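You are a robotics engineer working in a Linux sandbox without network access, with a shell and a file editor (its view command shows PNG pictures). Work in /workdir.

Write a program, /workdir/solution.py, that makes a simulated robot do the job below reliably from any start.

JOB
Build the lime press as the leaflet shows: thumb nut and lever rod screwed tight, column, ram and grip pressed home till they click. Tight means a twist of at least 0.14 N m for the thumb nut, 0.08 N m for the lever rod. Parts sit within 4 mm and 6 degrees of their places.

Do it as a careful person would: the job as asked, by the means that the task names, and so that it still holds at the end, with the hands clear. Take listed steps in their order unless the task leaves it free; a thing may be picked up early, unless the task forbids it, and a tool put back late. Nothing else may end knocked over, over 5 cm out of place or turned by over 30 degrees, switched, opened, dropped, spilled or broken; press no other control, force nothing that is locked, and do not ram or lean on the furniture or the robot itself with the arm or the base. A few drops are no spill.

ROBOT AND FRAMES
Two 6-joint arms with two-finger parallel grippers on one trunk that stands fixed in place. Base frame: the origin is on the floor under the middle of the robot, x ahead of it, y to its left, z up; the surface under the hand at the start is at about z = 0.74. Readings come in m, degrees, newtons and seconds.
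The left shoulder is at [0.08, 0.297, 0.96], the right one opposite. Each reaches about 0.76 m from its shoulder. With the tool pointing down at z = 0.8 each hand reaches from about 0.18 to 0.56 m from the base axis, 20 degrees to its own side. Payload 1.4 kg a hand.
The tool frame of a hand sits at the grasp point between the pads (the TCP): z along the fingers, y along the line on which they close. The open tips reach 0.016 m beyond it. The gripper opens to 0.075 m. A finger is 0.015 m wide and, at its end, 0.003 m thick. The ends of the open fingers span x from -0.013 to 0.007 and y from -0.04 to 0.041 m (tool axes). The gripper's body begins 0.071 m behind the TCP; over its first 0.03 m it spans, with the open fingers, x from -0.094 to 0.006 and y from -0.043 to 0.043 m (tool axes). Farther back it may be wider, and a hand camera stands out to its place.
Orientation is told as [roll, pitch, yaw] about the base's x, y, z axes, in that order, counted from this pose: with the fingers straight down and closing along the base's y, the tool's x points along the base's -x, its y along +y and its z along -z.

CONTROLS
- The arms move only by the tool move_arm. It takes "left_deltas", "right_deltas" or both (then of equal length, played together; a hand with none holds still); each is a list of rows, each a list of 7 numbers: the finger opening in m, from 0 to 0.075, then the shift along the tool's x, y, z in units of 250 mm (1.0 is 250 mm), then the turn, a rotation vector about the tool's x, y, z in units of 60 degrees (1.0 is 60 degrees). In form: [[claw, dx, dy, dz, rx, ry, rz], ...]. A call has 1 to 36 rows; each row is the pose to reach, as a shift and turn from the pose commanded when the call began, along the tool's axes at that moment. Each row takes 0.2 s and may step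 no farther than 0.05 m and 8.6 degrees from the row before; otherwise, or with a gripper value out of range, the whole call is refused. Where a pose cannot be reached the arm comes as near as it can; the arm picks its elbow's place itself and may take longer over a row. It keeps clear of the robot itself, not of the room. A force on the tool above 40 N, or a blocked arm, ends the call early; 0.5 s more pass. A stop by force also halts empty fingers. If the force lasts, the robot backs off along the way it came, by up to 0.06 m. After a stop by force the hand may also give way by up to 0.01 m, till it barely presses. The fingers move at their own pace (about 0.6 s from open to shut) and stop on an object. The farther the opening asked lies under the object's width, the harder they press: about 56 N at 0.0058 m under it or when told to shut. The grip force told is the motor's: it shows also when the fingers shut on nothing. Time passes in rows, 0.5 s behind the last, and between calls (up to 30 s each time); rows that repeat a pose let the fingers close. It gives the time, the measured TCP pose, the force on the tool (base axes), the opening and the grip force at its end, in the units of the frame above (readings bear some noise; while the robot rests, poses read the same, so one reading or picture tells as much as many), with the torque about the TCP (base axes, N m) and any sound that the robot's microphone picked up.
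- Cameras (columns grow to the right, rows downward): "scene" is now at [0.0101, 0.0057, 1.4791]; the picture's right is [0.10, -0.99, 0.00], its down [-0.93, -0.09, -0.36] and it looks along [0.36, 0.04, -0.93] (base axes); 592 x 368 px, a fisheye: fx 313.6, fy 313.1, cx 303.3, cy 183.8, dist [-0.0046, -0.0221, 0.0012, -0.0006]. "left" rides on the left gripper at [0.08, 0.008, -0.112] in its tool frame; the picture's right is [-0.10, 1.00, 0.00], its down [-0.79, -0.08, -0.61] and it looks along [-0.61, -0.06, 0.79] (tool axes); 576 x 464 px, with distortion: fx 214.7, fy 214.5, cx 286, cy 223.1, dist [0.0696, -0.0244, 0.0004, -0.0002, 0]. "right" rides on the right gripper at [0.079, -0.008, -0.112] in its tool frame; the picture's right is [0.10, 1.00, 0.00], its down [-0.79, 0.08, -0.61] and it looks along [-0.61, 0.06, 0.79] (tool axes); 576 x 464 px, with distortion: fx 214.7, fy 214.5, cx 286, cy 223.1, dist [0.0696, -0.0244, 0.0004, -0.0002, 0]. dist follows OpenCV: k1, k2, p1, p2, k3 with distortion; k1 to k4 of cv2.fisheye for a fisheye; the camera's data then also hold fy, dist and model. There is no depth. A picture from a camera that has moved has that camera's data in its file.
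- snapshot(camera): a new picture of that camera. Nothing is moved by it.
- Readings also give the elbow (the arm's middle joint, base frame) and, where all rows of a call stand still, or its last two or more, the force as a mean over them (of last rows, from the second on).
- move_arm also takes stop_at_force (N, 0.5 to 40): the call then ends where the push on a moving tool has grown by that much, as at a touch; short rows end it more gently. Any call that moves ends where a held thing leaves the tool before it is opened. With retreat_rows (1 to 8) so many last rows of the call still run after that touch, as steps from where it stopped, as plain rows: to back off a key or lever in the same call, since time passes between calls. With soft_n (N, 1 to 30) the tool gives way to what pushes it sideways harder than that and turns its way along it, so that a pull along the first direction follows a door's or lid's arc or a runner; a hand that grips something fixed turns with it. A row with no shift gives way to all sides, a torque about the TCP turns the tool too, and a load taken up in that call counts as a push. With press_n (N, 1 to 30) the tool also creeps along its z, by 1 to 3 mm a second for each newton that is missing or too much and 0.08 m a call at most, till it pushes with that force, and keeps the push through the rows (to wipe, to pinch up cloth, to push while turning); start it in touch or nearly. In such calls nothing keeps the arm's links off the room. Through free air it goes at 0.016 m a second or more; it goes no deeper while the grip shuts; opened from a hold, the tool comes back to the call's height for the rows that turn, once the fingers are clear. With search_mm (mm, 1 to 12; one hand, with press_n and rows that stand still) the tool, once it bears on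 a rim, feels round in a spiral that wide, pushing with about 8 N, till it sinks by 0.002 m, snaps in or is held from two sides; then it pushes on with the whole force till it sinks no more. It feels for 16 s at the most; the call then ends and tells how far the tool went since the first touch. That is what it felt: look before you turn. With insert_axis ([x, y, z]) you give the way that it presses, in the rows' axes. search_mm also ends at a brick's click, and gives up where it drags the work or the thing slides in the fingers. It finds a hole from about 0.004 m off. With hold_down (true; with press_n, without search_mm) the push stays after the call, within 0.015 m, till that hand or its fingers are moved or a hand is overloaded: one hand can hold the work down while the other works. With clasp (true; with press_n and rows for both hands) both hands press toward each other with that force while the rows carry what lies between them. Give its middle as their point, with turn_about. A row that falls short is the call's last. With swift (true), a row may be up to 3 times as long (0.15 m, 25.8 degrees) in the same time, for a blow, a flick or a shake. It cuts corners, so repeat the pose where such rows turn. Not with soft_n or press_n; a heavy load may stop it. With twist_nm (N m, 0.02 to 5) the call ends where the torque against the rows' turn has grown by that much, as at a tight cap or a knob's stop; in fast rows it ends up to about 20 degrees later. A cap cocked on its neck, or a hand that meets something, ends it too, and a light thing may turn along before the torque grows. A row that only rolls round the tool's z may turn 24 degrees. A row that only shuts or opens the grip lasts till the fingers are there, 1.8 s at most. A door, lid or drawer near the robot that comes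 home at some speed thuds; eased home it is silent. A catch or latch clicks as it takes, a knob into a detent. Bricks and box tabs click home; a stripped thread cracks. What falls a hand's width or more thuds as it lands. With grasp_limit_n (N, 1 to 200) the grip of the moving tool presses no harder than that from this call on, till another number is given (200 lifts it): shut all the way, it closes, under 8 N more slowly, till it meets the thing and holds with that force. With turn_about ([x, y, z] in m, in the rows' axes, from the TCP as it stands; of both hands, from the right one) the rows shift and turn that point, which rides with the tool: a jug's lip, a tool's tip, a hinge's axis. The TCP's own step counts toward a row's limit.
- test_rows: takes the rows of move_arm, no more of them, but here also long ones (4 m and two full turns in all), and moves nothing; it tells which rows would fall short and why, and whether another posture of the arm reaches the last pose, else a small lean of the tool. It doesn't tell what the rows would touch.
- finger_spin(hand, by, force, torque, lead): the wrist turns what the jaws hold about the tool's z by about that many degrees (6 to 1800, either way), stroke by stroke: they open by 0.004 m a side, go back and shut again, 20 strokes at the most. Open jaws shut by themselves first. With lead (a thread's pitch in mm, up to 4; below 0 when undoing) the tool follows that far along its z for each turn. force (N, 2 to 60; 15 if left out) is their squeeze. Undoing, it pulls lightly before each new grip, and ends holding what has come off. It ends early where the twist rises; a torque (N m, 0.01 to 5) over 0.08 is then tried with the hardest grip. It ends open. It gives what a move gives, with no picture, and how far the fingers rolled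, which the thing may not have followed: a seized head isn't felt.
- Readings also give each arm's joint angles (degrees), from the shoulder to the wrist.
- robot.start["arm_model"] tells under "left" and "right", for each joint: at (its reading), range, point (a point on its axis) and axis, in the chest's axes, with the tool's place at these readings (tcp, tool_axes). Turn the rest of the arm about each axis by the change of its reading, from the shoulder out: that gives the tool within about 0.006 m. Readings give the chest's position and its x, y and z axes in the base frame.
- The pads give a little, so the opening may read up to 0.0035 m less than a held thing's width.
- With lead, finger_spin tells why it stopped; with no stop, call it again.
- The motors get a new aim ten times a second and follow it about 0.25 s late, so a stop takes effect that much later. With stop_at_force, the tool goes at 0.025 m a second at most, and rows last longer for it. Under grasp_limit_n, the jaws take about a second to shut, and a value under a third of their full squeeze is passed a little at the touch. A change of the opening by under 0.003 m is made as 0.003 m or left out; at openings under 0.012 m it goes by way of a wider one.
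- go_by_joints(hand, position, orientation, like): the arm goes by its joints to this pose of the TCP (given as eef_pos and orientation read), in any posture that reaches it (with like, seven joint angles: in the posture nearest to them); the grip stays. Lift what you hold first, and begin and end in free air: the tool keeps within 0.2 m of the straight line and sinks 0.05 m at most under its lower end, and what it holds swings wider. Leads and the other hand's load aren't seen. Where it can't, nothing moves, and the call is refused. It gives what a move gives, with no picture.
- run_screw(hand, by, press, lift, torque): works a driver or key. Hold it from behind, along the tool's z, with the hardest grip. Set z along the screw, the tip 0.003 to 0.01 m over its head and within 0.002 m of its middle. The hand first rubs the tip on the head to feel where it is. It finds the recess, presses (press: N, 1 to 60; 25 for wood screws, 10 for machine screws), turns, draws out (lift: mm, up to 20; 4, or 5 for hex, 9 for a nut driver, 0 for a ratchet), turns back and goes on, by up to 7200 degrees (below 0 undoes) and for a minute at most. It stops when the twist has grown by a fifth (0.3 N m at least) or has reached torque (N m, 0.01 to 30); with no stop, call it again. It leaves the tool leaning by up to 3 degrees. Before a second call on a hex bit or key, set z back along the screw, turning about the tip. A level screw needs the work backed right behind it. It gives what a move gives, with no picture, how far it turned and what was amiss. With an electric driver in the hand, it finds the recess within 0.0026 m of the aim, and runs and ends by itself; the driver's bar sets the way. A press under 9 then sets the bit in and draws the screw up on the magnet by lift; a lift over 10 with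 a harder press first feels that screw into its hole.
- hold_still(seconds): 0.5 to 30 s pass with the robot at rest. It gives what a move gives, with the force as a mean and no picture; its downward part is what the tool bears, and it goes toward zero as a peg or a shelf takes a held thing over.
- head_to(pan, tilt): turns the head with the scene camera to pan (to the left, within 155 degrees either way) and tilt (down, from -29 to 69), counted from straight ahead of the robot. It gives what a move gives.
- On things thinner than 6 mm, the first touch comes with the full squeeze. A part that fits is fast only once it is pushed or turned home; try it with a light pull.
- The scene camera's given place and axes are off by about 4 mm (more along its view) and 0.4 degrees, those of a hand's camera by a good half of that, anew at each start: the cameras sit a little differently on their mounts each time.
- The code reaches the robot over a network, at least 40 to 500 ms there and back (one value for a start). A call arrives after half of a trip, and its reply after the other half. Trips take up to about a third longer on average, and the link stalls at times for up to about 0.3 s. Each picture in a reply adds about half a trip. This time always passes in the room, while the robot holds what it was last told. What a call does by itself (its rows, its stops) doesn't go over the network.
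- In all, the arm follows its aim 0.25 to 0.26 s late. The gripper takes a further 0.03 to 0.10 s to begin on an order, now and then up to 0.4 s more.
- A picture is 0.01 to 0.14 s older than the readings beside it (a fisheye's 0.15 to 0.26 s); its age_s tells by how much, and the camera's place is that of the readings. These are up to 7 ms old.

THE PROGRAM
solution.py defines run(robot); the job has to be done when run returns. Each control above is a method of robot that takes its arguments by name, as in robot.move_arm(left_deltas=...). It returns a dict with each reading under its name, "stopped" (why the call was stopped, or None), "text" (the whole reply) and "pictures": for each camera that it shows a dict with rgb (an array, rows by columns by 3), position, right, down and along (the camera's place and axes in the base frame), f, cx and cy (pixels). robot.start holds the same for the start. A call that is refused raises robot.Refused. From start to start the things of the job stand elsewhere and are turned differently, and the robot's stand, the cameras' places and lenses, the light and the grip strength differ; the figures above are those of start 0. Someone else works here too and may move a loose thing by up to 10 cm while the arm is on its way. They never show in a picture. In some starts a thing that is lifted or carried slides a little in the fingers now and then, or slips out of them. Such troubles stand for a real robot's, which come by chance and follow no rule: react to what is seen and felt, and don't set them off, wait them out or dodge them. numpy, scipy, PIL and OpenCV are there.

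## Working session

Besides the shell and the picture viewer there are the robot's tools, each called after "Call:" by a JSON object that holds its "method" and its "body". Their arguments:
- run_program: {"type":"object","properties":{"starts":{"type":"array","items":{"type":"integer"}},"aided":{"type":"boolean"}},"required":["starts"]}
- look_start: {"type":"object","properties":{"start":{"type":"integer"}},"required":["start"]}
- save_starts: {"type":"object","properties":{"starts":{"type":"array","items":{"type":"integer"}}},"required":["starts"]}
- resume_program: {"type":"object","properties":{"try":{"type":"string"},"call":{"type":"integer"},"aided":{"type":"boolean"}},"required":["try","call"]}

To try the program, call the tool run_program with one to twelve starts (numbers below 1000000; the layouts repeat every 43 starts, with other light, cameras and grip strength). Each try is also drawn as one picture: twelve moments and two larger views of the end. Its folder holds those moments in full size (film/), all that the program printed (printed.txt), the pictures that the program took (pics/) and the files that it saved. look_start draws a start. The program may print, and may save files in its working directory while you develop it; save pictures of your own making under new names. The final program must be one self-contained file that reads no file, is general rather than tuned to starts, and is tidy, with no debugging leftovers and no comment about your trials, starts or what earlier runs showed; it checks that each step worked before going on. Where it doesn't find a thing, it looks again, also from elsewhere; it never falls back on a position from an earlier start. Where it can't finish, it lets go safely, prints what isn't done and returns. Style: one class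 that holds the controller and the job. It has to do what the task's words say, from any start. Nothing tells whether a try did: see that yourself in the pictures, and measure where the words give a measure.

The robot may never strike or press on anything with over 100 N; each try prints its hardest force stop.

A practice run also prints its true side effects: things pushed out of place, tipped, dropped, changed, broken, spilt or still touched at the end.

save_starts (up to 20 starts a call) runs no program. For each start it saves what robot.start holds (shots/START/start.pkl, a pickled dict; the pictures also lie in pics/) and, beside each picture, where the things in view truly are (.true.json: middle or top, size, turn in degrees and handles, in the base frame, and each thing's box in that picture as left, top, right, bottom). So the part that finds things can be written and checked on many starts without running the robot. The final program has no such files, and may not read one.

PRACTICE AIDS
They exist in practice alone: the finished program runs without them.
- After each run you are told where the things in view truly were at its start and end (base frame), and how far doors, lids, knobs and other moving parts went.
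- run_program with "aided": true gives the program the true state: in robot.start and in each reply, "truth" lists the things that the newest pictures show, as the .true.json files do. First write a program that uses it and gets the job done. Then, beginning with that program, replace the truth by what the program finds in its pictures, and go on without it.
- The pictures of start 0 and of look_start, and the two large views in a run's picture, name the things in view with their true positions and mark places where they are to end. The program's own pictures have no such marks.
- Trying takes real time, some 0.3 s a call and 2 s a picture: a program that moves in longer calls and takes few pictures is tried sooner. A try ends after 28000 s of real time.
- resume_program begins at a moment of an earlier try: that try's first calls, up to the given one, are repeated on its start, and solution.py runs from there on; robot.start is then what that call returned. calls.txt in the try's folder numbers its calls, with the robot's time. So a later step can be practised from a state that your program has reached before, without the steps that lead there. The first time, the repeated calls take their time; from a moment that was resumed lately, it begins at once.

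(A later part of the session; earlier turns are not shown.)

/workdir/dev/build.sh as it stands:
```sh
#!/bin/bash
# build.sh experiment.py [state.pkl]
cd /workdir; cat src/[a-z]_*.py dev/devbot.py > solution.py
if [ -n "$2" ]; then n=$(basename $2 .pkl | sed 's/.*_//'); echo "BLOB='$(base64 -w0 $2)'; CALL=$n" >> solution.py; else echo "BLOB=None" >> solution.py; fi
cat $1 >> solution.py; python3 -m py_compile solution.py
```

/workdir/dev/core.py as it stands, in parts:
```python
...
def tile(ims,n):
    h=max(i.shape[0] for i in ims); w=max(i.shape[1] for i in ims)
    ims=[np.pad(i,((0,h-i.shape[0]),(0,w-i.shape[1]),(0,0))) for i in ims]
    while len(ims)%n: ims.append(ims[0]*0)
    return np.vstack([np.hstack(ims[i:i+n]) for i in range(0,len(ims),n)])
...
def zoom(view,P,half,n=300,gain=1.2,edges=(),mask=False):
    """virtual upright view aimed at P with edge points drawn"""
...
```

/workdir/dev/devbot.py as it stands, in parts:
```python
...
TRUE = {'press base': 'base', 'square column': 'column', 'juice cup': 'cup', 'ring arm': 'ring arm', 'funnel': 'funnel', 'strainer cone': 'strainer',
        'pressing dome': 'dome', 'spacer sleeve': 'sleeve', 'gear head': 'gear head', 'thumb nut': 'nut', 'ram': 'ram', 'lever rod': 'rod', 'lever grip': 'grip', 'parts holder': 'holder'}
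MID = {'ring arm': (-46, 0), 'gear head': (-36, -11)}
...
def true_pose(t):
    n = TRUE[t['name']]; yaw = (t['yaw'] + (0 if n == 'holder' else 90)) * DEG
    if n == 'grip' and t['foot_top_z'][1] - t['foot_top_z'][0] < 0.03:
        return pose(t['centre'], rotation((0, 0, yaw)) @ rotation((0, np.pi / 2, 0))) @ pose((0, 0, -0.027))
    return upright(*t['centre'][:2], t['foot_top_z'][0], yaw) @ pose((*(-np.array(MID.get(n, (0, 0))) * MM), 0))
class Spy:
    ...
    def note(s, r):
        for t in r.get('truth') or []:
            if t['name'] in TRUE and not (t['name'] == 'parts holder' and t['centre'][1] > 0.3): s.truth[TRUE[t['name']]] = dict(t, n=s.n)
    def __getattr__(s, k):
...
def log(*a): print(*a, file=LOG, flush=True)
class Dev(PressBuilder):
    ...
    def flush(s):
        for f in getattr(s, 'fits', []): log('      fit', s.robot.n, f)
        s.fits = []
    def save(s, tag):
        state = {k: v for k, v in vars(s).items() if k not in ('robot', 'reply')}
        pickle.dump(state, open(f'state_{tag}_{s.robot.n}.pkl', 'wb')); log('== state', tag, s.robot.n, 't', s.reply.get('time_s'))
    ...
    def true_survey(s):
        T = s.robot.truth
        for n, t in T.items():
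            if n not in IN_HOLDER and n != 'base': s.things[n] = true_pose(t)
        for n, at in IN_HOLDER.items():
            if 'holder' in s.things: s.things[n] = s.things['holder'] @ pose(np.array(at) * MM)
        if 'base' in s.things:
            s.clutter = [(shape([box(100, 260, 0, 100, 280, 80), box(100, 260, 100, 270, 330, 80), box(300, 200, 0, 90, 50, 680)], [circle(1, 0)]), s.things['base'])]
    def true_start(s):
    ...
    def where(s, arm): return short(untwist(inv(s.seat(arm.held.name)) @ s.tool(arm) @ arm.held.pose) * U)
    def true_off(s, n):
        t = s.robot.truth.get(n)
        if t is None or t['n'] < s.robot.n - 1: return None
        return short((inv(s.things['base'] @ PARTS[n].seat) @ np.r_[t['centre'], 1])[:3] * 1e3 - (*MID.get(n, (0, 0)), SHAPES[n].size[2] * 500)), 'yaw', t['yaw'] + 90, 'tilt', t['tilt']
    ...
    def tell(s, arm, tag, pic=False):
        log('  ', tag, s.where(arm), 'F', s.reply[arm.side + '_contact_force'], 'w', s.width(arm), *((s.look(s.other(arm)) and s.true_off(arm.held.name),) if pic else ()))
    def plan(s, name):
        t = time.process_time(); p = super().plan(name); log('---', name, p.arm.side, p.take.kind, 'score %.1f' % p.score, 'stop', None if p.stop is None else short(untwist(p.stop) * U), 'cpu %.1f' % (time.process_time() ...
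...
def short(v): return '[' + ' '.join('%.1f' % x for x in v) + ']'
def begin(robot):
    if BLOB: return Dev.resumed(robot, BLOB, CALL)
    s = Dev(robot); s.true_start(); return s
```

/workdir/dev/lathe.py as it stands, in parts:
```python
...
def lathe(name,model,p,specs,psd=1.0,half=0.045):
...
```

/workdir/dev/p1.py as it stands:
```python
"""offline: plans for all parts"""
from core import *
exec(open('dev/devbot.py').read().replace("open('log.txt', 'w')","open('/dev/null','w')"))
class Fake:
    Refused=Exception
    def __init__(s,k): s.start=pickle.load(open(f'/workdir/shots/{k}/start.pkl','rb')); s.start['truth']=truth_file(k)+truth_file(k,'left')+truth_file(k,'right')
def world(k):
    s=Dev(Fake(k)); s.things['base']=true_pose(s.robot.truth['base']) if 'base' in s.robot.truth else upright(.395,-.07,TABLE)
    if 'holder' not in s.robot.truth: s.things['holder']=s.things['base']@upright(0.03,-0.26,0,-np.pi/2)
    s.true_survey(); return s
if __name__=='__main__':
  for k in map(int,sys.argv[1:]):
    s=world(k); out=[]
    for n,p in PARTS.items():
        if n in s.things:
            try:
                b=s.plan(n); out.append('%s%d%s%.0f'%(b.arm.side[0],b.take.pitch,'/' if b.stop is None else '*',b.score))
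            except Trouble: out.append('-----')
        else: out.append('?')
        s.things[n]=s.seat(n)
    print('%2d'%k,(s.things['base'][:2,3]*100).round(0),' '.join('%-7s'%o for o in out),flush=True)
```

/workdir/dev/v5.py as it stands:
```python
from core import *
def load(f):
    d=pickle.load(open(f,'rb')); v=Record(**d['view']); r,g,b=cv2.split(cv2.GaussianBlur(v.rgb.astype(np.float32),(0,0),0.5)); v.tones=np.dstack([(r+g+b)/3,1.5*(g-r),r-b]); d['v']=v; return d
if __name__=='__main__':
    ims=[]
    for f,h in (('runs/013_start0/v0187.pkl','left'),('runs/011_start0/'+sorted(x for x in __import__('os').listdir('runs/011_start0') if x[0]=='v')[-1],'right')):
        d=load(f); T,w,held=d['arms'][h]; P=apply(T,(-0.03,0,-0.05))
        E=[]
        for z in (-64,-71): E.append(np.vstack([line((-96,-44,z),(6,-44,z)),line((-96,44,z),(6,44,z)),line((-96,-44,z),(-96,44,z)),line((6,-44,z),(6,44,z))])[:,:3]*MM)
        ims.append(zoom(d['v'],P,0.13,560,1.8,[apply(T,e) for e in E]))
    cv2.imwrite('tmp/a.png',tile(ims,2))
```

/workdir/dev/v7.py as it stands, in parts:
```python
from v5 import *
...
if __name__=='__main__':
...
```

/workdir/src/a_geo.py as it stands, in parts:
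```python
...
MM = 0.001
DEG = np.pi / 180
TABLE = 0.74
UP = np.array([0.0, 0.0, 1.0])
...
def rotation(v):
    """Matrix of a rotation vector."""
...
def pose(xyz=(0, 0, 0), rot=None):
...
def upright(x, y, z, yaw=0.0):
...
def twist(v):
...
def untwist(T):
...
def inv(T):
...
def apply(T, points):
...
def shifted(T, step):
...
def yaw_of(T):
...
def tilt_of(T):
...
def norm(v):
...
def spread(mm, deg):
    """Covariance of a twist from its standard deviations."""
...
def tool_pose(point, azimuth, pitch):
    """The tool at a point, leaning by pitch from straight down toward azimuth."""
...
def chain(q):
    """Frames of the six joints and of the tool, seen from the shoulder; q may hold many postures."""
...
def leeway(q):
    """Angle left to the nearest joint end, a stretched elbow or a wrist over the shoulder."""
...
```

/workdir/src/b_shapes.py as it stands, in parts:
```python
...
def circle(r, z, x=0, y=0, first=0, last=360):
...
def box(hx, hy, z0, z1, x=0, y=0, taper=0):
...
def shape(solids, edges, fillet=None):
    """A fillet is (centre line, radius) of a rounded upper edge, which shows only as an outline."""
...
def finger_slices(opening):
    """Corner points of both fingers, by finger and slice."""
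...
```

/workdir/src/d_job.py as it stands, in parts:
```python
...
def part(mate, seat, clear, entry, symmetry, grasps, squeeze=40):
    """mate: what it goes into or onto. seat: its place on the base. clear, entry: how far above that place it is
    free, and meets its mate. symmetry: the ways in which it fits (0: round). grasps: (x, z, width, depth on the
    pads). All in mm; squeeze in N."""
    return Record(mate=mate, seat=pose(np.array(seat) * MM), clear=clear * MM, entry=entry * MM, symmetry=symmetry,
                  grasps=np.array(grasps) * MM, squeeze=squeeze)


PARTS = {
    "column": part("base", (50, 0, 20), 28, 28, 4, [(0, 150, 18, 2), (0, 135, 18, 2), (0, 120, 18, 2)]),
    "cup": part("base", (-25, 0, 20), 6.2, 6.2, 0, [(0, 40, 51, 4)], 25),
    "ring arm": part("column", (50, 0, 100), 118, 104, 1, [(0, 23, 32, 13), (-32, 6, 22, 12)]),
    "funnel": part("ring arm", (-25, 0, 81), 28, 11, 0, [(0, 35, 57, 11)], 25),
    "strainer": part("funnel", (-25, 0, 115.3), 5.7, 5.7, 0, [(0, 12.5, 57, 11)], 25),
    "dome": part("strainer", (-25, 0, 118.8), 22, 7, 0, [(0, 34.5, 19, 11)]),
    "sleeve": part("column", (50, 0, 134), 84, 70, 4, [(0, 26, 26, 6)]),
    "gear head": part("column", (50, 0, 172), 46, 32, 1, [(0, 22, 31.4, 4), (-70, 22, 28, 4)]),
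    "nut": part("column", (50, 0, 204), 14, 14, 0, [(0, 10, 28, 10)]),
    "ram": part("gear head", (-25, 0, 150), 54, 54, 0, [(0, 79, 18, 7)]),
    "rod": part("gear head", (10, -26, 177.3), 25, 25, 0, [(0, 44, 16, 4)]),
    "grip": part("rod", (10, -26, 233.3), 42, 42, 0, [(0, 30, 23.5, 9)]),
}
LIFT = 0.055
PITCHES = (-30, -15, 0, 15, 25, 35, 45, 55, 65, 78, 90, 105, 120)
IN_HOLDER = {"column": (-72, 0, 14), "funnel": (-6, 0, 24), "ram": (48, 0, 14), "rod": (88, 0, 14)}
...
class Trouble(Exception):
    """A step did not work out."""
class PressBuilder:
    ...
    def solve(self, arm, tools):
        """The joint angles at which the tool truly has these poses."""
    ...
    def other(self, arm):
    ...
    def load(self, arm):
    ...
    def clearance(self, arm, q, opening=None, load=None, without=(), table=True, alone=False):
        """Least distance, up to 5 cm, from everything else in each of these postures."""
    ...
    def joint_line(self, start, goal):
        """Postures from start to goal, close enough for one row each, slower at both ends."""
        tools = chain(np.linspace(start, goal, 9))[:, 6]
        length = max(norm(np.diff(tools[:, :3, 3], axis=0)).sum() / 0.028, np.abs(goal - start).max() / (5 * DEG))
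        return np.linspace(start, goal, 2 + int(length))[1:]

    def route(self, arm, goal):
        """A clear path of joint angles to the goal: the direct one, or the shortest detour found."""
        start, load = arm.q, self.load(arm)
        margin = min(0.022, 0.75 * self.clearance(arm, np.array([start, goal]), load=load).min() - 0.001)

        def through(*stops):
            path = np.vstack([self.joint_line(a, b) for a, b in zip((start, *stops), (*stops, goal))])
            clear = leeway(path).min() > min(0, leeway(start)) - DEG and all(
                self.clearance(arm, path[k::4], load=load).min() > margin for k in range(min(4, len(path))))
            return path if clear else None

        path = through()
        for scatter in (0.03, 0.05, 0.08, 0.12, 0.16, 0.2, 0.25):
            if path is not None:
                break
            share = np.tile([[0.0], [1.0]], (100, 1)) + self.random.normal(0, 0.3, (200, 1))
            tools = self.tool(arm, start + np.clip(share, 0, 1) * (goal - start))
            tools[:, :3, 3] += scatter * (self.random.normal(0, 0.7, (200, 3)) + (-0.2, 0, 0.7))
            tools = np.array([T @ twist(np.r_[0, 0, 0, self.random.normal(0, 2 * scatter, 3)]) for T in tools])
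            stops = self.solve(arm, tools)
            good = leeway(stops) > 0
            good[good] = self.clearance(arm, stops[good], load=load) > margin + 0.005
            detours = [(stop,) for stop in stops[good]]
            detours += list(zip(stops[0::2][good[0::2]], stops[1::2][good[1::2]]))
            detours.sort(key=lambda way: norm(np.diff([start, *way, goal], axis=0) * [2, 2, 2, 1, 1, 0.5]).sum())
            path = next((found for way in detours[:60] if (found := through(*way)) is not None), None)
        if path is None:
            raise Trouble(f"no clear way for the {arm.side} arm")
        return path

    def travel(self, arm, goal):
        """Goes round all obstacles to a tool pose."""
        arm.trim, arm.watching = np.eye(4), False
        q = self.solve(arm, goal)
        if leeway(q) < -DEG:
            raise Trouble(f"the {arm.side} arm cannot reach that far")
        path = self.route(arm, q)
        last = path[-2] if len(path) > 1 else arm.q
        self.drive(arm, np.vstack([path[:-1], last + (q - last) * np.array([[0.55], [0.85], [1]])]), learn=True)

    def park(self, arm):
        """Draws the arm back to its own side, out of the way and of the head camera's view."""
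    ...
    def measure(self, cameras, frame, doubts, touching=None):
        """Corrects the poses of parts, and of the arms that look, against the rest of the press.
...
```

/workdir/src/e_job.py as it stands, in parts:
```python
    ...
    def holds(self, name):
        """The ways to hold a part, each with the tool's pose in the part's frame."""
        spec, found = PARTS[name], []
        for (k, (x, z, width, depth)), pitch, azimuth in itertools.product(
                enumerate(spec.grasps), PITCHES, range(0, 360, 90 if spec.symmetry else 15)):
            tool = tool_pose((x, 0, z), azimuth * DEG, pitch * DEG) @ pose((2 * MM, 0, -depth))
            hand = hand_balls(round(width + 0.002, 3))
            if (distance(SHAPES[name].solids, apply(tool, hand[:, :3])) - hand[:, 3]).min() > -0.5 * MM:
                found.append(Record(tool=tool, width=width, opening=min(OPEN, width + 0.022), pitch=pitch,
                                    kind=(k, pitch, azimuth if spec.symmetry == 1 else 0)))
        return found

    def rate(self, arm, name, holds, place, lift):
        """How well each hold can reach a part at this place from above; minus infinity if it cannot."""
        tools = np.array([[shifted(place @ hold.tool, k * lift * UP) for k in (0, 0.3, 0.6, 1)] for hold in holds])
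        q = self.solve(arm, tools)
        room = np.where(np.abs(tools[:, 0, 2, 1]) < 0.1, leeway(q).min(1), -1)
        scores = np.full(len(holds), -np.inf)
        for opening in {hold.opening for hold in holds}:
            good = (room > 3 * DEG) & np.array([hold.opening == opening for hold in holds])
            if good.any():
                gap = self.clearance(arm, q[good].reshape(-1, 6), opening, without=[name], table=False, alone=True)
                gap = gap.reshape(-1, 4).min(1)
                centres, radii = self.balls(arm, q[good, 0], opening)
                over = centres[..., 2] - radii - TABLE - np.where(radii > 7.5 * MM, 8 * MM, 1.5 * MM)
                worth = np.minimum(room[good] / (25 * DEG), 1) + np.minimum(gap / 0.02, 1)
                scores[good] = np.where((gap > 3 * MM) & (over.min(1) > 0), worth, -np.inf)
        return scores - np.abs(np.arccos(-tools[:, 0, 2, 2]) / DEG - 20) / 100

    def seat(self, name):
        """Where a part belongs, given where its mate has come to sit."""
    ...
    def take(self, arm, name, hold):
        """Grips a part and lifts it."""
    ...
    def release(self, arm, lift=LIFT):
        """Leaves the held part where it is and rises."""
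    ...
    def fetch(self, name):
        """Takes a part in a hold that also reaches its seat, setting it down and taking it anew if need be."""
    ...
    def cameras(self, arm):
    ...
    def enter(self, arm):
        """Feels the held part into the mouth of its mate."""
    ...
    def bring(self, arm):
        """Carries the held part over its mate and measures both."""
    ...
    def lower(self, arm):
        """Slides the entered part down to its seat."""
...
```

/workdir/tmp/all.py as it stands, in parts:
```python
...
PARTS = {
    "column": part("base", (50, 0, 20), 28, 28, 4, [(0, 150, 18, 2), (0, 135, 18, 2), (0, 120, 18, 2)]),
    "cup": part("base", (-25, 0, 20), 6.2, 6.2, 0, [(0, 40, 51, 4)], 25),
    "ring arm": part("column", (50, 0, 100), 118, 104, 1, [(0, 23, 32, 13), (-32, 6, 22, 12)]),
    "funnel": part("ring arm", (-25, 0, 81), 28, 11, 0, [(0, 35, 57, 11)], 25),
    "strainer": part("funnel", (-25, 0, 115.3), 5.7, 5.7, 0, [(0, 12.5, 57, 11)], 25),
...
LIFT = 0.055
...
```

```bash
cd /workdir && export OMP_NUM_THREADS=1 && python3 - <<'EOF'
p='/workdir/src/e_job.py'; s=open(p).read()
s=s.replace("return scores - np.abs(np.arccos(-tools[:, 0, 2, 2]) / DEG - 20) / 100","return scores - np.abs(np.arctan2(-tools[:, 0, 2, 0], -tools[:, 0, 2, 2]) / DEG - 25) / 90")
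open(p,'w').write(s)
EOF
cat > dev/p2.py <<'EOF'
from p1 import *
for a in sys.argv[1:]:
    k,n=a.split(':'); n=n.replace('_',' '); s=world(int(k))
    for m in PARTS:
        if m==n: break
        s.things[m]=s.seat(m)
    H=s.holds(n); p=PARTS[n]; T=s.things[n]; print(a,'at',T[:2,3].round(2),'axis',T[:3,2].round(1),'yaw %.0f'%(yaw_of(T)/DEG),'base',s.things['base'][:2,3].round(2))
    for tag,T,l in (('take',s.things[n],LIFT),('give',s.seat(n),p.clear+0.025)):
        print('   ',tag,*[(a.side[0],sorted({h.kind[1] if p.symmetry!=1 else h.kind for h,x in zip(H,s.rate(a,n,H,T,l)) if np.isfinite(x)})) for a in s.arms.values()])
EOF
python3 dev/p2.py 1:grip 3:grip 9:grip 11:grip 13:grip 4:nut 7:nut 8:nut 12:nut 15:nut 19:nut 7:dome 15:dome 8:ring_arm 9:ring_arm 12:ring_arm 8:sleeve 17:sleeve | cut -c1-220
```

```text
1:grip at [ 0.23 -0.06] axis [-0.5  0.8  0. ] yaw 123 base [0.4  0.13]
    take ('l', []) ('r', [])
    give ('l', [-30, 25, 35, 45, 55, 65, 78, 90]) ('r', [45, 55, 65, 78, 90])
3:grip at [ 0.28 -0.17] axis [-1.  -0.1  0. ] yaw -175 base [0.4  0.13]
    take ('l', []) ('r', [])
    give ('l', [-30, 25, 35, 45, 55, 65, 78, 90]) ('r', [45, 55, 65, 78, 90])
9:grip at [ 0.53 -0.12] axis [0. 0. 1.] yaw -141 base [0.5  0.13]
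    take ('l', []) ('r', [])
    give ('l', [35, 45, 55, 65, 78, 90]) ('r', [55, 65, 78, 90, 105])
11:grip at [ 0.52 -0.05] axis [-0. -1.  0.] yaw -91 base [0.4  0.03]
    take ('l', []) ('r', [])
    give ('l', [-30, 35, 45, 55, 65, 78, 90]) ('r', [35, 45, 55, 65, 78, 90])
13:grip at [ 0.58 -0.22] axis [ 1.  -0.3  0. ] yaw -15 base [ 0.4  -0.02]
    take ('l', []) ('r', [])
    give ('l', [35, 45, 55, 65, 78, 90]) ('r', [-30, 25, 35, 45, 55, 65, 78, 90])
4:nut at [ 0.37 -0.24] axis [0. 0. 1.] yaw -59 base [0.4  0.08]
    take ('l', []) ('r', [-30, -15, 0, 15])
    give ('l', [-30, -15, 15, 25, 35, 45, 55, 65, 78]) ('r', [35, 45, 55, 65, 78])
7:nut at [0.43 0.21] axis [0. 0. 1.] yaw -74 base [0.5  0.08]
    take ('l', [-30, -15, 0, 15]) ('r', [])
    give ('l', [35, 45, 55, 65, 78]) ('r', [45, 55, 65, 78])
8:nut at [0.34 0.19] axis [0. 0. 1.] yaw -45 base [0.5  0.08]
    take ('l', [-30, -15, 0, 15]) ('r', [-30, -15])
    give ('l', [35, 45, 55, 65, 78]) ('r', [45, 55, 65, 78])
12:nut at [0.54 0.14] axis [0. 0. 1.] yaw -6 base [0.4  0.13]
    take ('l', []) ('r', [])
    give ('l', [-30, -15, 15, 25, 35, 45, 55, 65, 78]) ('r', [45, 55, 65, 78])
15:nut at [ 0.34 -0.08] axis [0. 0. 1.] yaw 80 base [ 0.5  -0.02]
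    take ('l', [-30, -15, 0, 15]) ('r', [-30, -15, 0, 15])
    give ('l', [45, 55, 65, 78]) ('r', [35, 45, 55, 65, 78])
19:nut at [ 0.4  -0.38] axis [0. 0. 1.] yaw -113 base [ 0.5  -0.07]
    take ('l', []) ('r', [-30, -15, 0, 15])
    give ('l', [45, 55, 65, 78]) ('r', [35, 45, 55, 65, 78])
7:dome at [ 0.72 -0.23] axis [0. 0. 1.] yaw 126 base [0.5  0.08]
    take ('l', []) ('r', [])
    give ('l', [-30, -15, 0]) ('r', [-30])
15:dome at [ 0.67 -0.26] axis [0. 0. 1.] yaw 95 base [ 0.5  -0.02]
    take ('l', []) ('r', [])
    give ('l', [-30]) ('r', [-30, -15])
8:ring_arm at [0.69 0.36] axis [0. 0. 1.] yaw 63 base [0.5  0.08]
    take ('l', []) ('r', [])
    give ('l', [(0, 45, 0), (0, 55, 0), (0, 65, 0), (0, 65, 270), (0, 78, 0), (0, 78, 270)]) ('r', [(0, 55, 0), (0, 65, 0), (0, 78, 0), (0, 78, 90)])
9:ring_arm at [0.66 0.35] axis [0. 0. 1.] yaw -86 base [0.5  0.13]
    take ('l', []) ('r', [])
    give ('l', [(0, 45, 0), (0, 55, 0), (0, 65, 0), (0, 78, 0), (0, 78, 270)]) ('r', [(0, 65, 0), (0, 78, 0), (0, 78, 90), (0, 90, 90)])
12:ring_arm at [0.56 0.38] axis [0. 0. 1.] yaw 170 base [0.4  0.13]
    take ('l', []) ('r', [])
    give ('l', [(0, -30, 90), (0, -15, 90), (0, 45, 0), (0, 45, 270), (0, 55, 0), (0, 55, 270), (0, 65, 0), (0, 65, 270), (0, 78, 0), (0, 78, 270)]) ('r', [(0, 55, 0), (0, 55, 90), (0, 65, 0), (0, 65, 90), (0, 78, 0), (0
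8:sleeve at [0.64 0.1 ] axis [0. 0. 1.] yaw 55 base [0.5  0.08]
    take ('l', []) ('r', [])
    give ('l', [35, 45, 55, 65, 78, 90]) ('r', [65, 78, 90])
17:sleeve at [ 0.58 -0.01] axis [0. 0. 1.] yaw -8 base [ 0.44 -0.02]
    take ('l', []) ('r', [])
    give ('l', [45, 55, 65, 78, 90]) ('r', [-30, 35, 45, 55, 65, 78, 90])
```

```bash
cd /workdir && export OMP_NUM_THREADS=1 && python3 - <<'EOF'
p='/workdir/src/e_job.py'; s=open(p).read()
def sub(a,b):
    global s
    assert a in s, a
    s=s.replace(a,b)
sub('''        spec, found = PARTS[name], []
        for (k, (x, z, width, depth)), pitch, azimuth in itertools.product(
                enumerate(spec.grasps), PITCHES, range(0, 360, 90 if spec.symmetry else 15)):
            tool = tool_pose((x, 0, z), azimuth * DEG, pitch * DEG) @ pose((2 * MM, 0, -depth))
''','''        spec, found = PARTS[name], []
        pitches = PITCHES + (-60, -75, -90, -105, -120) * int(tilt_of(self.things[name]) > 1)
        for (k, (x, z, floor, width, depth)), pitch, azimuth in itertools.product(
                enumerate(spec.grasps), pitches, range(0, 360, 90 if spec.symmetry else 15)):
            tool = tool_pose((x, 0, z), azimuth * DEG, pitch * DEG) @ pose((MM, 0, -depth))
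            tool[2, 3] += max(0, floor - apply(tool, finger_slices(0)[0, 0])[:, 2].min())
''')
sub("np.where(radii > 7.5 * MM, 8 * MM, 1.5 * MM)","np.where(radii > 7.5 * MM, 8 * MM, MM)")
open(p,'w').write(s)
p='/workdir/src/d_job.py'; s=open(p).read()
a=s.index('PARTS = {'); b=s.index('LIFT = ')
s=s[:a]+'''PARTS = {
    "column": part("base", (50, 0, 20), 28, 28, 4, [(0, 150, 0, 18, 2), (0, 135, 0, 18, 2), (0, 120, 0, 18, 2)]),
    "cup": part("base", (-25, 0, 20), 6.2, 6.2, 0, [(0, 40, 0, 51, 4)], 25),
    "ring arm": part("column", (50, 0, 100), 118, 104, 1, [(0, 23, 0, 32, 13), (-32, 5, 2.5, 22, 12)]),
    "funnel": part("ring arm", (-25, 0, 81), 28, 11, 0, [(0, 34, 28.5, 57, 9)], 25),
    "strainer": part("funnel", (-25, 0, 115.3), 5.7, 5.7, 0, [(0, 11, 5.5, 57, 9)], 25),
    "dome": part("strainer", (-25, 0, 118.8), 22, 7, 0, [(0, 34, 29.5, 19, 9)]),
    "sleeve": part("column", (50, 0, 134), 84, 70, 4, [(0, 25, 0, 26, 7)]),
    "gear head": part("column", (50, 0, 172), 46, 32, 1, [(0, 20, 0, 31.4, 6), (-72, 20, 0, 28, 6)]),
    "nut": part("column", (50, 0, 204), 14, 14, 0, [(0, 8, 3, 28, 8)]),
    "ram": part("gear head", (-25, 0, 150), 54, 54, 0, [(0, 78, 70, 18, 7)]),
    "rod": part("gear head", (10, -26, 177.3), 25, 25, 0, [(0, 44, 0, 16, 4)]),
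    "grip": part("rod", (10, -26, 233.3), 42, 42, 0, [(0, 30, 0, 23.5, 9)]),
}
'''+s[b:]
sub('''grasps: (x, z, width, depth on the
    pads). All in mm; squeeze in N.''','''grasps: (x, z, least z of the
    fingers, width, depth on the pads). All in mm; squeeze in N.''')
open(p,'w').write(s)
p='/workdir/dev/devbot.py'; s=open(p).read()
sub("'parts holder': 'holder'}","'parts holder': 'holder', 'leaflet': 'leaflet'}")
sub("not (t['name'] == 'parts holder' and t['centre'][1] > 0.3)","not (t['name'] in ('parts holder', 'leaflet') and t['centre'][1] > 0.33)")
sub("if n not in IN_HOLDER and n != 'base'","if n not in IN_HOLDER and n not in ('base', 'leaflet')")
sub("""s.clutter = [(shape([box(100, 260, 0, 100, 280, 80), box(100, 260, 100, 270, 330, 80), box(300, 200, 0, 90, 50, 680)], [circle(1, 0)]), s.things['base'])]""",
"""s.clutter = [(shape([box(300, 200, 0, 90, 50, 680)], [circle(1, 0)]), s.things['base'])]
            if 'leaflet' in T: s.clutter.append((shape([box(30, 212, -20, 302, 29)], [circle(1, 0)]), true_pose(T['leaflet']) @ pose((-0.0965, 0, 0), rotation((0, 28 * DEG, 0)))))
            else: s.clutter.append((shape([box(100, 260, 0, 100, 280, 80), box(100, 260, 100, 270, 330, 80)], [circle(1, 0)]), s.things['base']))""")
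sub("t['foot_top_z'][1] - t['foot_top_z'][0] < 0.03","t['foot_top_z'][1] - t['foot_top_z'][0] < 0.04")
open(p,'w').write(s)
EOF
(python3 dev/p1.py 0 1 2 3 4 5 6 7 8 9 > tmp/o1 & python3 dev/p1.py 10 11 12 13 14 15 16 17 18 19 > tmp/o2; wait; cat tmp/o1 tmp/o2)
```

```text
 0 [40. -7.] r25/6   l35/6   l45/4   r25/4   l25/5   r25/5   r45/4   l0*4    r25/5   r35/5   r25/4   r90/4  
 1 [40. 13.] l35/6   r35/5   l35/3   l35/4   l25/5   l25/6   l25/5   l25/6   l45/4   r45/5   r35/4   l-105*3
 2 [44. -7.] r25/6   l35/6   l45/5   r25/4   r25/5   r25/6   l25*4   l45/5   r35/5   r35/5   r25/4   r78/4  
 3 [40. 13.] l25/6   l-15/5  l15*3   l25/4   l25/5   l25/6   l-30/3  l15/3   r45/4   l35/5   l35/4   r-105*3
 4 [40.  8.] l35/6   l35/6   l25*3   r25/4   l25/5   r25/6   l25/5   l25/6   r45/4   r35/5   r35/4   r90/4  
 5 [44. -2.] r35/6   l35/6   l25*3   r25/4   l25/5   r25/6   r35/5   l0*4    r35/5   r35/5   r35/4   r90/4  
 6 [40. 13.] l35/6   l-15/4  l35*3   l35/4   l25/5   l25/6   l25/5   l25/6   l35/4   r45/5   r35/4   l78/4  
 7 [50.  8.] l55/5   l35/6   l35/4   r35/4   l35/5   r55/5   l35/4   l25/5   l35/5   r45/5   r45/4   l120*3 
 8 [50.  8.] l55/5   l35/6   -----   r35/4   l25/5   r35/5   -----   l0*4    l35/5   r45/5   r45/4   r65/4  
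 9 [50. 13.] l45/5   l35/6   -----   l45/4   l25/5   l25/6   l35/5   l25/6   l35/5   l55/5   r55/3   -----  
10 [40. -2.] r25/6   r35/5   r45/5   r25/4   l25/5   r25/6   r35/5   l25*4   l35/5   r35/5   r25/4   r65/4  
11 [40.  3.] r35/6   l35/6   l45/4   r25/4   l25/5   r25/6   l35/5   l0*4    l35/5   r35/5   r35/4   r-60/3 
12 [40. 13.] l45/5   l-15/5  -----   l35/4   l25/5   r35/5   l25/5   l25*4   -----   r45/5   r35/4   r90/4  
13 [40. -2.] r25/6   l35/6   l45/4   r25/4   l-30/3  r25/6   r35/5   l-15*4  l35/5   r35/5   r25/4   -----  
14 [50. 13.] l45/5   l35/6   l45/5   l45/4   l25/5   l35/5   l35/5   l25/5   l35/4   l55/5   r55/3   r78/4  
15 [50. -2.] r35/6   l35/6   r45/5   r25/4   l25/5   r35/5   r45/5   l35/4   r45/4   r35/5   r35/4   r65/4  
16 [40. -2.] r25/6   r-15/5  l35/3   r25/4   r45/4   r25/6   r35/5   l-15*4  l35/5   r35/5   r25/4   r-75*3 
17 [44. -2.] r35/6   l35/6   r45/4   r25/4   r25/5   r25/6   -----   l35/5   r35/5   r35/5   r35/4   r-60/3 
18 [40.  8.] r35/6   l35/6   r45/4   r25/4   l25/5   r25/6   l35/5   l15*4   l25/4   r35/5   r35/4   r78/4  
19 [50. -7.] r35/6   l45/5   l25*3   r25/4   r35/5   r25/6   r45/5   r45/5   r35/5   r35/5   r35/4   l78/4  
```

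```bash
cd /workdir && cat > dev/x7.py <<'EOF'
def run(robot):
    s = begin(robot); s.robot.hold_still(seconds=0.5)
    for n in ('funnel', 'strainer', 'dome'): s.things[n] = s.things['base'] @ PARTS[n].seat
    s.clutter = [s.clutter[0]]; s.clutter = [(shape([box(300, 200, 0, 90, 50, 680)], [circle(1, 0)]), s.things['base']), (shape([box(30, 212, -20, 302, 29)], [circle(1, 0)]), upright(.681, .079, TABLE, 4 * DEG) @ pose((-0.0965, 0, 0), rotation((0, 28 * DEG, 0))))]
    for name in ('sleeve', 'gear head'):
        arm = s.fetch(name); s.bring(arm); s.save(name.replace(' ', '') + 'hover')
        s.enter(arm); s.lower(arm); s.tell(arm, 'low', True); s.release(arm, 0.05)
        s.things[name] = s.seat(name); frame = s.seat(name); d = {name: spread(np.array([0.7, 0.7, 2]), 1.2)}
        log('check', s.measure(s.cameras(arm), frame, d), short(untwist(inv(frame) @ s.things[name]) * U), s.true_off(name)); s.flush()
        s.built.append(name); s.save(name.replace(' ', ''))
    arm = s.fetch('nut'); s.bring(arm); s.save('nuthover')
EOF
dev/build.sh dev/x7.py runs/016_start0/state_dome_389.pkl
```

```text
(no output)
```

Call:
{"method": "resume_program", "body": {"try": "runs/016_start0", "call": 389, "aided": true}}

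```text
start 0: the program ran to its end; ended at 956 s after 100 calls; force stops 0; side effects: lp nut is still touched; picture: runs/017_start0/film.png
truly, at the start (base frame, m): juice cup middle [0.267, 0.058, 0.767], turned -174.0 degrees; ring arm middle [0.465, 0.171, 0.757], turned 47.0 degrees; funnel middle [0.46, -0.33, 0.784], turned -94.0 degrees; strainer cone middle [0.299, 0.305, 0.752], turned 76.0 degrees; pressing dome middle [0.222, -0.294, 0.76], turned 103.0 degrees; spacer sleeve middle [0.22, 0.182, 0.759], turned 22.0 degrees; gear head middle [0.452, 0.318, 0.756], turned -138.0 degrees; square column middle [0.464, -0.264, 0.853], turned -94.0 degrees; thumb nut middle [0.434, -0.185, 0.749], turned -33.0 degrees; ram middle [0.456, -0.384, 0.797], turned -94.0 degrees; lever rod middle [0.453, -0.424, 0.803], turned -94.0 degrees; lever grip middle [0.305, -0.304, 0.752], turned -88.0 degrees; parts holder middle [0.459, -0.336, 0.767], turned -94.0 degrees; crank middle [0.449, 0.518, 0.762], turned -82.0 degrees; leaflet middle [0.681, 0.079, 0.873], turned -86.0 degrees; steel comb middle [0.549, 0.503, 0.781], turned -90.0 degrees
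truly, at the end (base frame, m): juice cup middle [0.37, -0.07, 0.787], turned -90.0 degrees; ring arm middle [0.399, -0.07, 0.856], turned -90.0 degrees; funnel middle [0.371, -0.07, 0.841], turned 5.0 degrees; strainer cone middle [0.369, -0.07, 0.869], turned -1.0 degrees; pressing dome middle [0.372, -0.069, 0.88], turned 105.0 degrees; spacer sleeve middle [0.445, -0.07, 0.893], turned -90.0 degrees; gear head middle [0.409, -0.081, 0.927], turned -90.0 degrees; square column middle [0.445, -0.07, 0.859], turned -90.0 degrees; thumb nut middle [0.447, -0.069, 0.978], turned -50.0 degrees; ram middle [0.455, -0.384, 0.797], turned -93.0 degrees; lever rod middle [0.453, -0.424, 0.803], turned -93.0 degrees; lever grip middle [0.305, -0.304, 0.752], turned -88.0 degrees; press base middle [0.395, -0.07, 0.764], turned -90.0 degrees; leaflet middle [0.681, 0.079, 0.873], turned -86.0 degrees; parts holder middle [0.457, -0.336, 0.767], turned -93.0 degrees
```

```bash
cd /workdir; cut -c1-200 runs/017_start0/log.txt; tail -5 runs/017_start0/printed.txt
```

```text
--- sleeve right (0, 45, 0) score 3.8 stop None cpu 0.1 t 738.4
      fit 393 sleeve 0.57/162 [-2.0 2.5 -0.1 -0.0 -0.0 0.4]
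      fit 411 press 0.51/232 [-0.2 -0.8 -0.6 0.1 0.0 0.1]
      fit 411 sleeve 0.77/81 [0.4 0.1 0.1 -0.3 0.4 0.1]
      fit 411 press 0.38/430 [-0.4 -0.5 0.2 0.1 -0.1 -0.0]
      fit 411 sleeve 0.37/57 [-1.4 -0.6 0.4 0.3 0.1 0.1]
   load 411  est [-1.3 -1.4 96.3 -0.2 0.6 -0.0] true ('[-1.0 -2.0 96.0]', 'yaw', 0.0, 'tilt', 0)
== state sleevehover 412 t 790.1
   probe (4 calls) [2.1 1.3 68.5 0.1 -0.3 -0.0] F [-0.3, -0.4, 1.6] w 0.0252
   stir [-0.6 -0.5 59.8 -0.1 1.1 -0.1] F [-1.0, -1.9, -2.1] w 0.0252
   low [0.4 0.0 0.2 -0.1 0.3 0.1] F [-0.5, 0.0, 3.7] w 0.0252 ('[0.0 0.0 0.0]', 'yaw', 0.0, 'tilt', 1)
check {'sleeve': np.float64(0.7014368576136137)} [0.3 -0.2 1.2 -0.4 0.4 0.1] ('[0.0 0.0 0.0]', 'yaw', 0.0, 'tilt', 1)
      fit 424 press 0.40/231 [-0.3 0.3 0.1 0.1 -0.1 0.0]
      fit 424 sleeve 0.70/102 [1.6 -0.2 0.1 -0.5 1.3 -0.0]
      fit 424 press 0.38/310 [0.1 0.3 -0.1 0.0 -0.2 -0.0]
      fit 424 sleeve 0.43/118 [-1.1 -0.3 0.7 0.1 -1.0 0.1]
== state sleeve 424 t 810.8
--- gear head left (1, 0, 0) score 4.4 stop [403.5 158.5 740.0 0.0 0.0 12.0] cpu 1.4 t 810.8
      fit 427 gear head 0.48/330 [-1.5 3.2 -0.3 0.0 -0.0 -0.4]
--- gear head right (1, 25, 0) score 5.8 stop None cpu 0.1 t 856.2
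      fit 449 gear head 0.62/325 [4.7 -4.6 -0.1 0.0 -0.0 2.8]
      fit 460 press 0.46/439 [0.3 0.4 0.3 -0.0 -0.2 -0.0]
      fit 460 gear head 0.64/152 [0.6 0.2 1.4 0.6 -1.4 0.1]
      fit 460 press 0.40/327 [-0.2 -0.3 0.4 -0.0 -0.2 -0.0]
      fit 460 gear head 0.46/238 [0.2 -0.4 -0.6 -0.5 -0.1 -0.1]
   load 460  est [-1.2 -1.5 49.4 -0.6 -0.3 0.1] true ('[-1.0 0.0 49.0]', 'yaw', 0.0, 'tilt', 1)
== state gearheadhover 461 t 899.7
   probe (5 calls) [0.5 -0.1 25.6 -0.2 0.5 -0.0] F [-1.7, -1.5, -0.3] w 0.0277
   low [-0.8 -0.8 -2.0 -0.5 0.5 -0.2] F [0.0, -0.7, 0.6] w 0.0277 ('[-0.0 1.0 0.0]', 'yaw', 0.0, 'tilt', 1)
check {'gear head': np.float64(0.6192686729275845)} [0.5 -0.5 0.0 0.5 -1.7 0.1] ('[-0.0 0.0 -1.0]', 'yaw', 0.0, 'tilt', 2)
      fit 472 press 0.46/315 [-0.3 -0.5 -0.2 -0.1 0.0 -0.1]
      fit 472 gear head 0.62/330 [0.8 -0.4 -0.3 0.8 -1.6 0.1]
      fit 472 press 0.36/268 [-0.1 -0.2 0.1 0.0 -0.1 -0.0]
      fit 472 gear head 0.51/291 [-0.3 -0.3 0.1 -0.3 -0.1 0.0]
== state gearhead 472 t 912.9
--- nut right (0, 25, 0) score 4.5 stop None cpu 0.3 t 912.9
      fit 475 nut 0.36/98 [-0.6 -0.7 -0.1 -0.0 0.0 0.0]
      fit 489 press 0.56/260 [0.1 0.1 -0.3 -0.2 -0.2 -0.1]
      fit 489 nut 0.42/51 [-0.1 0.1 0.1 -0.7 1.8 0.0]
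      fit 489 press 0.41/291 [-0.1 -0.8 0.1 -0.1 -0.0 -0.0]
      fit 489 nut 0.38/32 [-1.5 -0.5 0.8 -0.1 0.3 0.0]
   load 489  est [-1.2 -0.6 27.1 -0.6 2.1 -0.3] true ('[2.0 1.0 25.3]', 'yaw', 40.0, 'tilt', 0)
== state nuthover 489 t 954.1
```

```bash
cd /workdir && export OMP_NUM_THREADS=1 && ls runs/017_start0/ | tr '\n' ' '; python3 - <<'EOF'
import pickle,glob
for f in sorted(glob.glob('/workdir/runs/017_start0/v*.pkl')):
    t=pickle.load(open(f,'rb'))['truth']; print(f[-8:-4],*[(n[:4],t[n]['centre'],t[n]['tilt'],t[n]['yaw']) for n in ('funnel','strainer','dome') if n in t])
EOF
python3 dev/v7.py 017:411:strainer:0.07 017:424:strainer:0.07 017:460:strainer:0.07 017:472:strainer:0.07 017:475:nut:0.03 017:488:nut:0.035 017:489:nut:0.035 017:471:gear_head:0.08
```

```text
calls.txt film film.png log.txt pics printed.txt solution.py state_gearhead_472.pkl state_gearheadhover_461.pkl state_nuthover_489.pkl state_sleeve_424.pkl state_sleevehover_412.pkl v0393.pkl v0410.pkl v0411.pkl v0420.pkl v0423.pkl v0424.pkl v0427.pkl v0449.pkl v0459.pkl v0460.pkl v0468.pkl v0471.pkl v0472.pkl v0475.pkl v0488.pkl v0489.pkl 0393 ('funn', [0.37, -0.07, 0.841], 1, 5.0) ('stra', [0.369, -0.07, 0.87], 10, -1.0) ('dome', [0.372, -0.069, 0.88], 10, 105.0)
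0410 ('funn', [0.37, -0.07, 0.841], 1, 5.0) ('stra', [0.369, -0.07, 0.87], 10, -1.0) ('dome', [0.372, -0.069, 0.88], 10, 105.0)
0411 ('funn', [0.37, -0.07, 0.841], 1, 5.0) ('stra', [0.369, -0.07, 0.87], 10, -1.0) ('dome', [0.372, -0.069, 0.88], 10, 105.0)
0420 ('funn', [0.37, -0.07, 0.841], 1, 5.0) ('stra', [0.369, -0.07, 0.87], 11, -1.0) ('dome', [0.373, -0.069, 0.881], 11, 105.0)
0423 ('funn', [0.371, -0.07, 0.841], 1, 5.0) ('stra', [0.369, -0.07, 0.869], 10, -1.0) ('dome', [0.372, -0.069, 0.88], 10, 105.0)
0424 ('funn', [0.371, -0.07, 0.841], 1, 5.0) ('stra', [0.369, -0.07, 0.869], 10, -1.0) ('dome', [0.372, -0.069, 0.88], 10, 105.0)
0427 ('funn', [0.371, -0.07, 0.841], 1, 5.0) ('stra', [0.369, -0.07, 0.869], 10, -1.0) ('dome', [0.372, -0.069, 0.88], 10, 105.0)
0449 ('funn', [0.371, -0.07, 0.841], 1, 5.0) ('stra', [0.369, -0.07, 0.869], 10, -1.0) ('dome', [0.372, -0.069, 0.88], 10, 105.0)
0459 ('funn', [0.371, -0.07, 0.841], 1, 5.0) ('stra', [0.369, -0.07, 0.869], 10, -1.0) ('dome', [0.372, -0.069, 0.88], 10, 105.0)
0460 ('funn', [0.371, -0.07, 0.841], 1, 5.0) ('stra', [0.369, -0.07, 0.869], 10, -1.0) ('dome', [0.372, -0.069, 0.88], 10, 105.0)
0468 ('funn', [0.371, -0.07, 0.841], 1, 5.0) ('stra', [0.369, -0.07, 0.87], 11, -1.0) ('dome', [0.372, -0.069, 0.88], 11, 105.0)
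0471 ('funn', [0.371, -0.07, 0.841], 1, 5.0) ('stra', [0.369, -0.07, 0.869], 11, -1.0) ('dome', [0.372, -0.069, 0.88], 11, 105.0)
0472 ('funn', [0.371, -0.07, 0.841], 1, 5.0) ('stra', [0.369, -0.07, 0.869], 11, -1.0) ('dome', [0.372, -0.069, 0.88], 11, 105.0)
0475 ('funn', [0.371, -0.07, 0.841], 1, 5.0) ('stra', [0.369, -0.07, 0.869], 11, -1.0) ('dome', [0.372, -0.069, 0.88], 11, 105.0)
0488 ('funn', [0.371, -0.07, 0.841], 1, 5.0) ('stra', [0.369, -0.07, 0.869], 11, -1.0) ('dome', [0.372, -0.069, 0.88], 11, 105.0)
0489 ('funn', [0.371, -0.07, 0.841], 1, 5.0) ('stra', [0.369, -0.07, 0.869], 11, -1.0) ('dome', [0.372, -0.069, 0.88], 11, 105.0)
```

View /workdir/tmp/a.png

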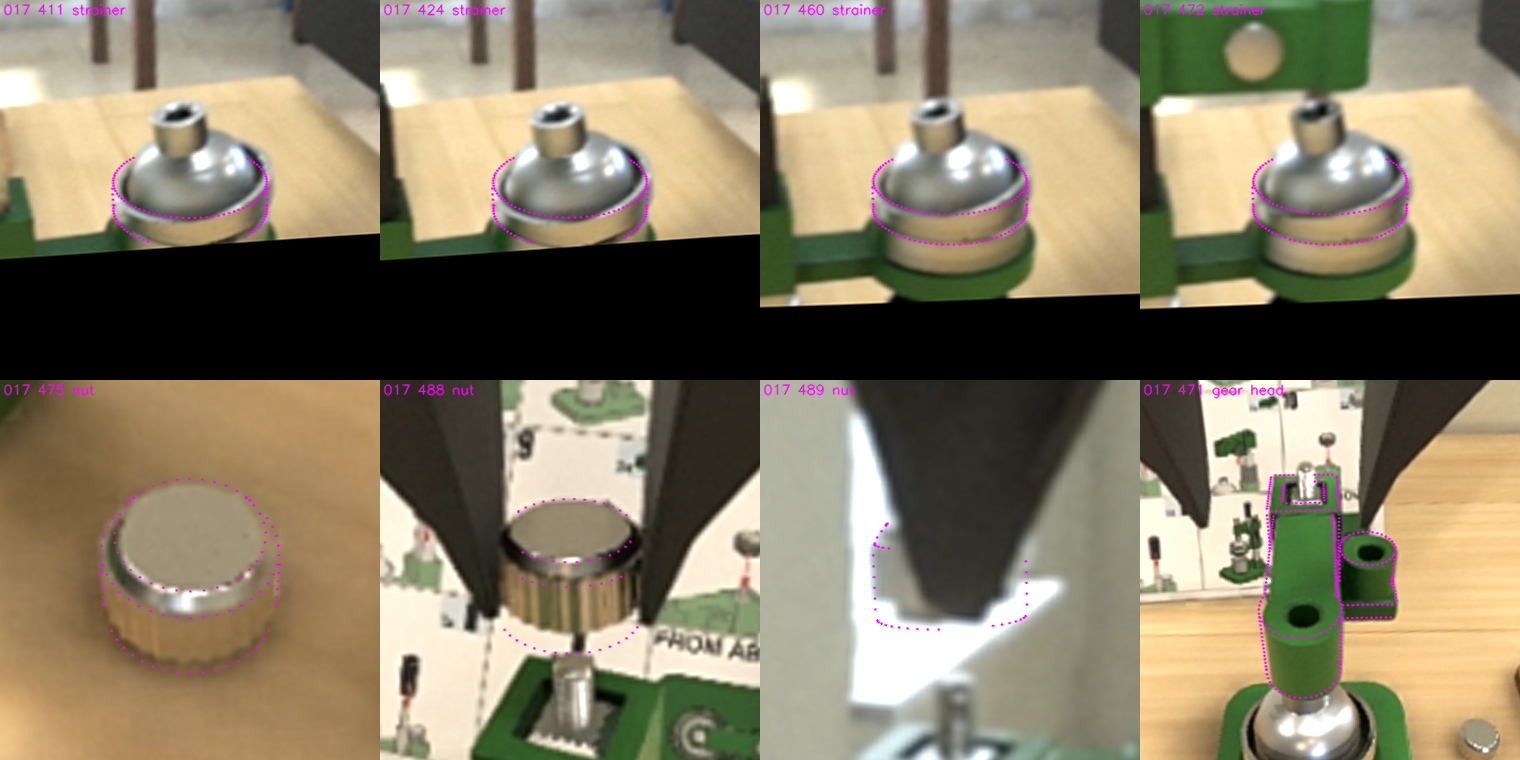

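```bash
cd /workdir && export OMP_NUM_THREADS=1 && cat > dev/p3.py <<'EOF'
from p1 import *
s=Dev.__new__(Dev); vars(s).update(pickle.load(open('runs/016_start0/state_dome_389.pkl','rb'))); s.reply={'left_gripper_width':.075,'right_gripper_width':.036}
for a in s.arms.values():
    for k, v in dict(trim=np.eye(4), watching=False).items(): vars(a).setdefault(k, v)
def drive(arm,path,**k):
    c=s.clearance(arm,path); w=[min(s.things,key=lambda n:s.clearance(arm,q[None],without=set(s.things)-{n},table=False,alone=True)[0]) for q in path[:12]]
    print(arm.side,(c*1e3).round(0),w[:12]); arm.q=path[-1]
s.drive=drive
p=s.plan('sleeve'); s.park(s.other(p.arm)); s.travel(p.arm,shifted(s.things['sleeve']@p.take.tool,LIFT*UP))
EOF
python3 dev/p3.py
```

```text
left [38. 36. 40. 46. 50. 40. 41. 50. 50. 50. 50. 50. 50. 50. 50. 50. 50. 50. 50. 50. 50. 50. 50. 50. 50. 50. 50. 50. 50. 50. 50. 50.] ['sleeve', 'sleeve', 'sleeve', 'sleeve', 'sleeve', 'sleeve', 'sleeve', 'sleeve', 'sleeve', 'sleeve', 'sleeve', 'sleeve']
right [28. 38. 50. 50. 45. 32. 18. 16. 25. 34. 50. 43. 32. 26. 22.] ['dome', 'column', 'sleeve', 'sleeve', 'dome', 'dome', 'dome', 'dome', 'strainer', 'strainer', 'sleeve', 'sleeve']
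```

```bash
cd /workdir && export OMP_NUM_THREADS=1 && python3 - <<'EOF'
p='/workdir/src/d_job.py'; s=open(p).read()
a=s.index('    def route('); b=s.index('    def travel(')
s=s[:a]+'''    def route(self, arm, goal):
        """A clear path of joint angles to the goal: the direct one, or the shortest detour found."""
        start, load = arm.q, self.load(arm)
        ends = np.array([start, goal])
        tight, tips = 0.8 * self.clearance(arm, ends, load=load) - 2 * MM, chain(ends)[:, 6, :3, 3]

        def slack(postures, margin):
            """Clearance beyond the margin, which is less near a tight start or goal."""
            away = norm(chain(postures)[:, 6, None, :3, 3] - tips)
            return self.clearance(arm, postures, load=load) - np.minimum(margin, (tight + 0.2 * away).min(1))

        def through(stops, margin):
            path = np.vstack([self.joint_line(a, b) for a, b in zip((start, *stops), (*stops, goal))])
            clear = leeway(path).min() > min(0, leeway(start)) - DEG and all(
                slack(path[k::4], margin).min() > 0 for k in range(min(4, len(path))))
            return path if clear else None

        path = through((), 0.032)
        for margin, scatter in itertools.product((0.032, 0.018), (0.03, 0.05, 0.08, 0.12, 0.16, 0.22)):
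            if path is not None:
                break
            share = np.tile([[0.0], [1.0]], (100, 1)) + self.random.normal(0, 0.3, (200, 1))
            tools = self.tool(arm, start + np.clip(share, 0, 1) * (goal - start))
            tools[:, :3, 3] += scatter * (self.random.normal(0, 0.7, (200, 3)) + (-0.2, 0, 0.7))
            tools = np.array([T @ twist(np.r_[0, 0, 0, self.random.normal(0, 2 * scatter, 3)]) for T in tools])
            stops = self.solve(arm, tools)
            good = leeway(stops) > 0
            good[good] = slack(stops[good], margin) > 0.004
            detours = [(stop,) for stop in stops[good]]
            detours += list(zip(stops[0::2][good[0::2]], stops[1::2][good[1::2]]))
            detours.sort(key=lambda way: norm(np.diff([start, *way, goal], axis=0) * [2, 2, 2, 1, 1, 0.5]).sum())
            path = next((found for way in detours[:60] if (found := through(way, margin)) is not None), None)
        if path is None:
            raise Trouble(f"no clear way for the {arm.side} arm")
        gaps = self.clearance(arm, np.vstack([start, path]), load=load)
        rows = np.ceil(0.044 / np.maximum(np.minimum(gaps[1:], gaps[:-1]), 0.015)).astype(int)
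        return np.vstack([np.linspace(a, b, count + 1)[1:] for a, b, count in zip([start, *path], path, rows)])

'''+s[b:]
s=s.replace('"""Postures from start to goal, close enough for one row each, slower at both ends."""','"""Postures from start to goal, close enough for one row each."""')
open(p,'w').write(s)
EOF
time python3 dev/p3.py | cut -c1-400
cat > dev/m3.py <<'EOF'
from lathe import *
nut=lambda p:([(p['c'],0),(p['c'],p['z0']),(p['r'],p['z0']),(p['r'],p['z1']),(p['t'],p['h'])],[(p['c'],0),(p['r'],p['z0']),(p['r'],p['z1']),(p['t'],p['h'])])
ims=lathe('nut',nut,dict(c=9,z0=3,r=13.7,z1=14.5,t=11.5,h=17.5),[('017',475),('017',488),('017',489)],1.5,0.025)
d=load('runs/017_start0/v0489.pkl'); ims.append(zoom(d['v'],np.array([.447,-.069,.975]),0.025,380,0.9))
cv2.imwrite('tmp/a.png',tile(ims,4))
EOF
python3 dev/m3.py
```

```text
left [39. 38. 36. 36. 37. 40. 46. 46. 50. 44. 40. 39. 41. 45. 50. 50. 50. 50. 50. 50. 50. 50. 50. 50. 50. 50. 50. 50. 50. 50. 50. 50. 50. 50. 50. 50. 50. 50. 50.] ['sleeve', 'sleeve', 'sleeve', 'sleeve', 'sleeve', 'sleeve', 'sleeve', 'sleeve', 'sleeve', 'sleeve', 'sleeve', 'sleeve']
right [27. 30. 34. 41. 49. 50. 50. 50. 47. 43. 40. 40. 42. 46. 50. 50. 50. 45. 40. 34. 28. 25. 23. 22.] ['dome', 'dome', 'dome', 'dome', 'dome', 'sleeve', 'sleeve', 'sleeve', 'dome', 'dome', 'dome', 'dome']
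nut c=9.1(0.3) z0=3.6(0.3) r=13.4(0.1) z1=14.8(0.3) t=11.1(0.1) h=17.2(0.3)
   017:475 0.50 [-0.7  0.2  0.1  0.8  0.5]
   017:488 0.71 [-0.1 -1.2  0.7 -1.4  0. ]
   017:489 0.49 [-0.3 -1.4  1.3  1.4  0.7]
real	0m0.953s
user	0m0.911s
sys	0m0.040s
```

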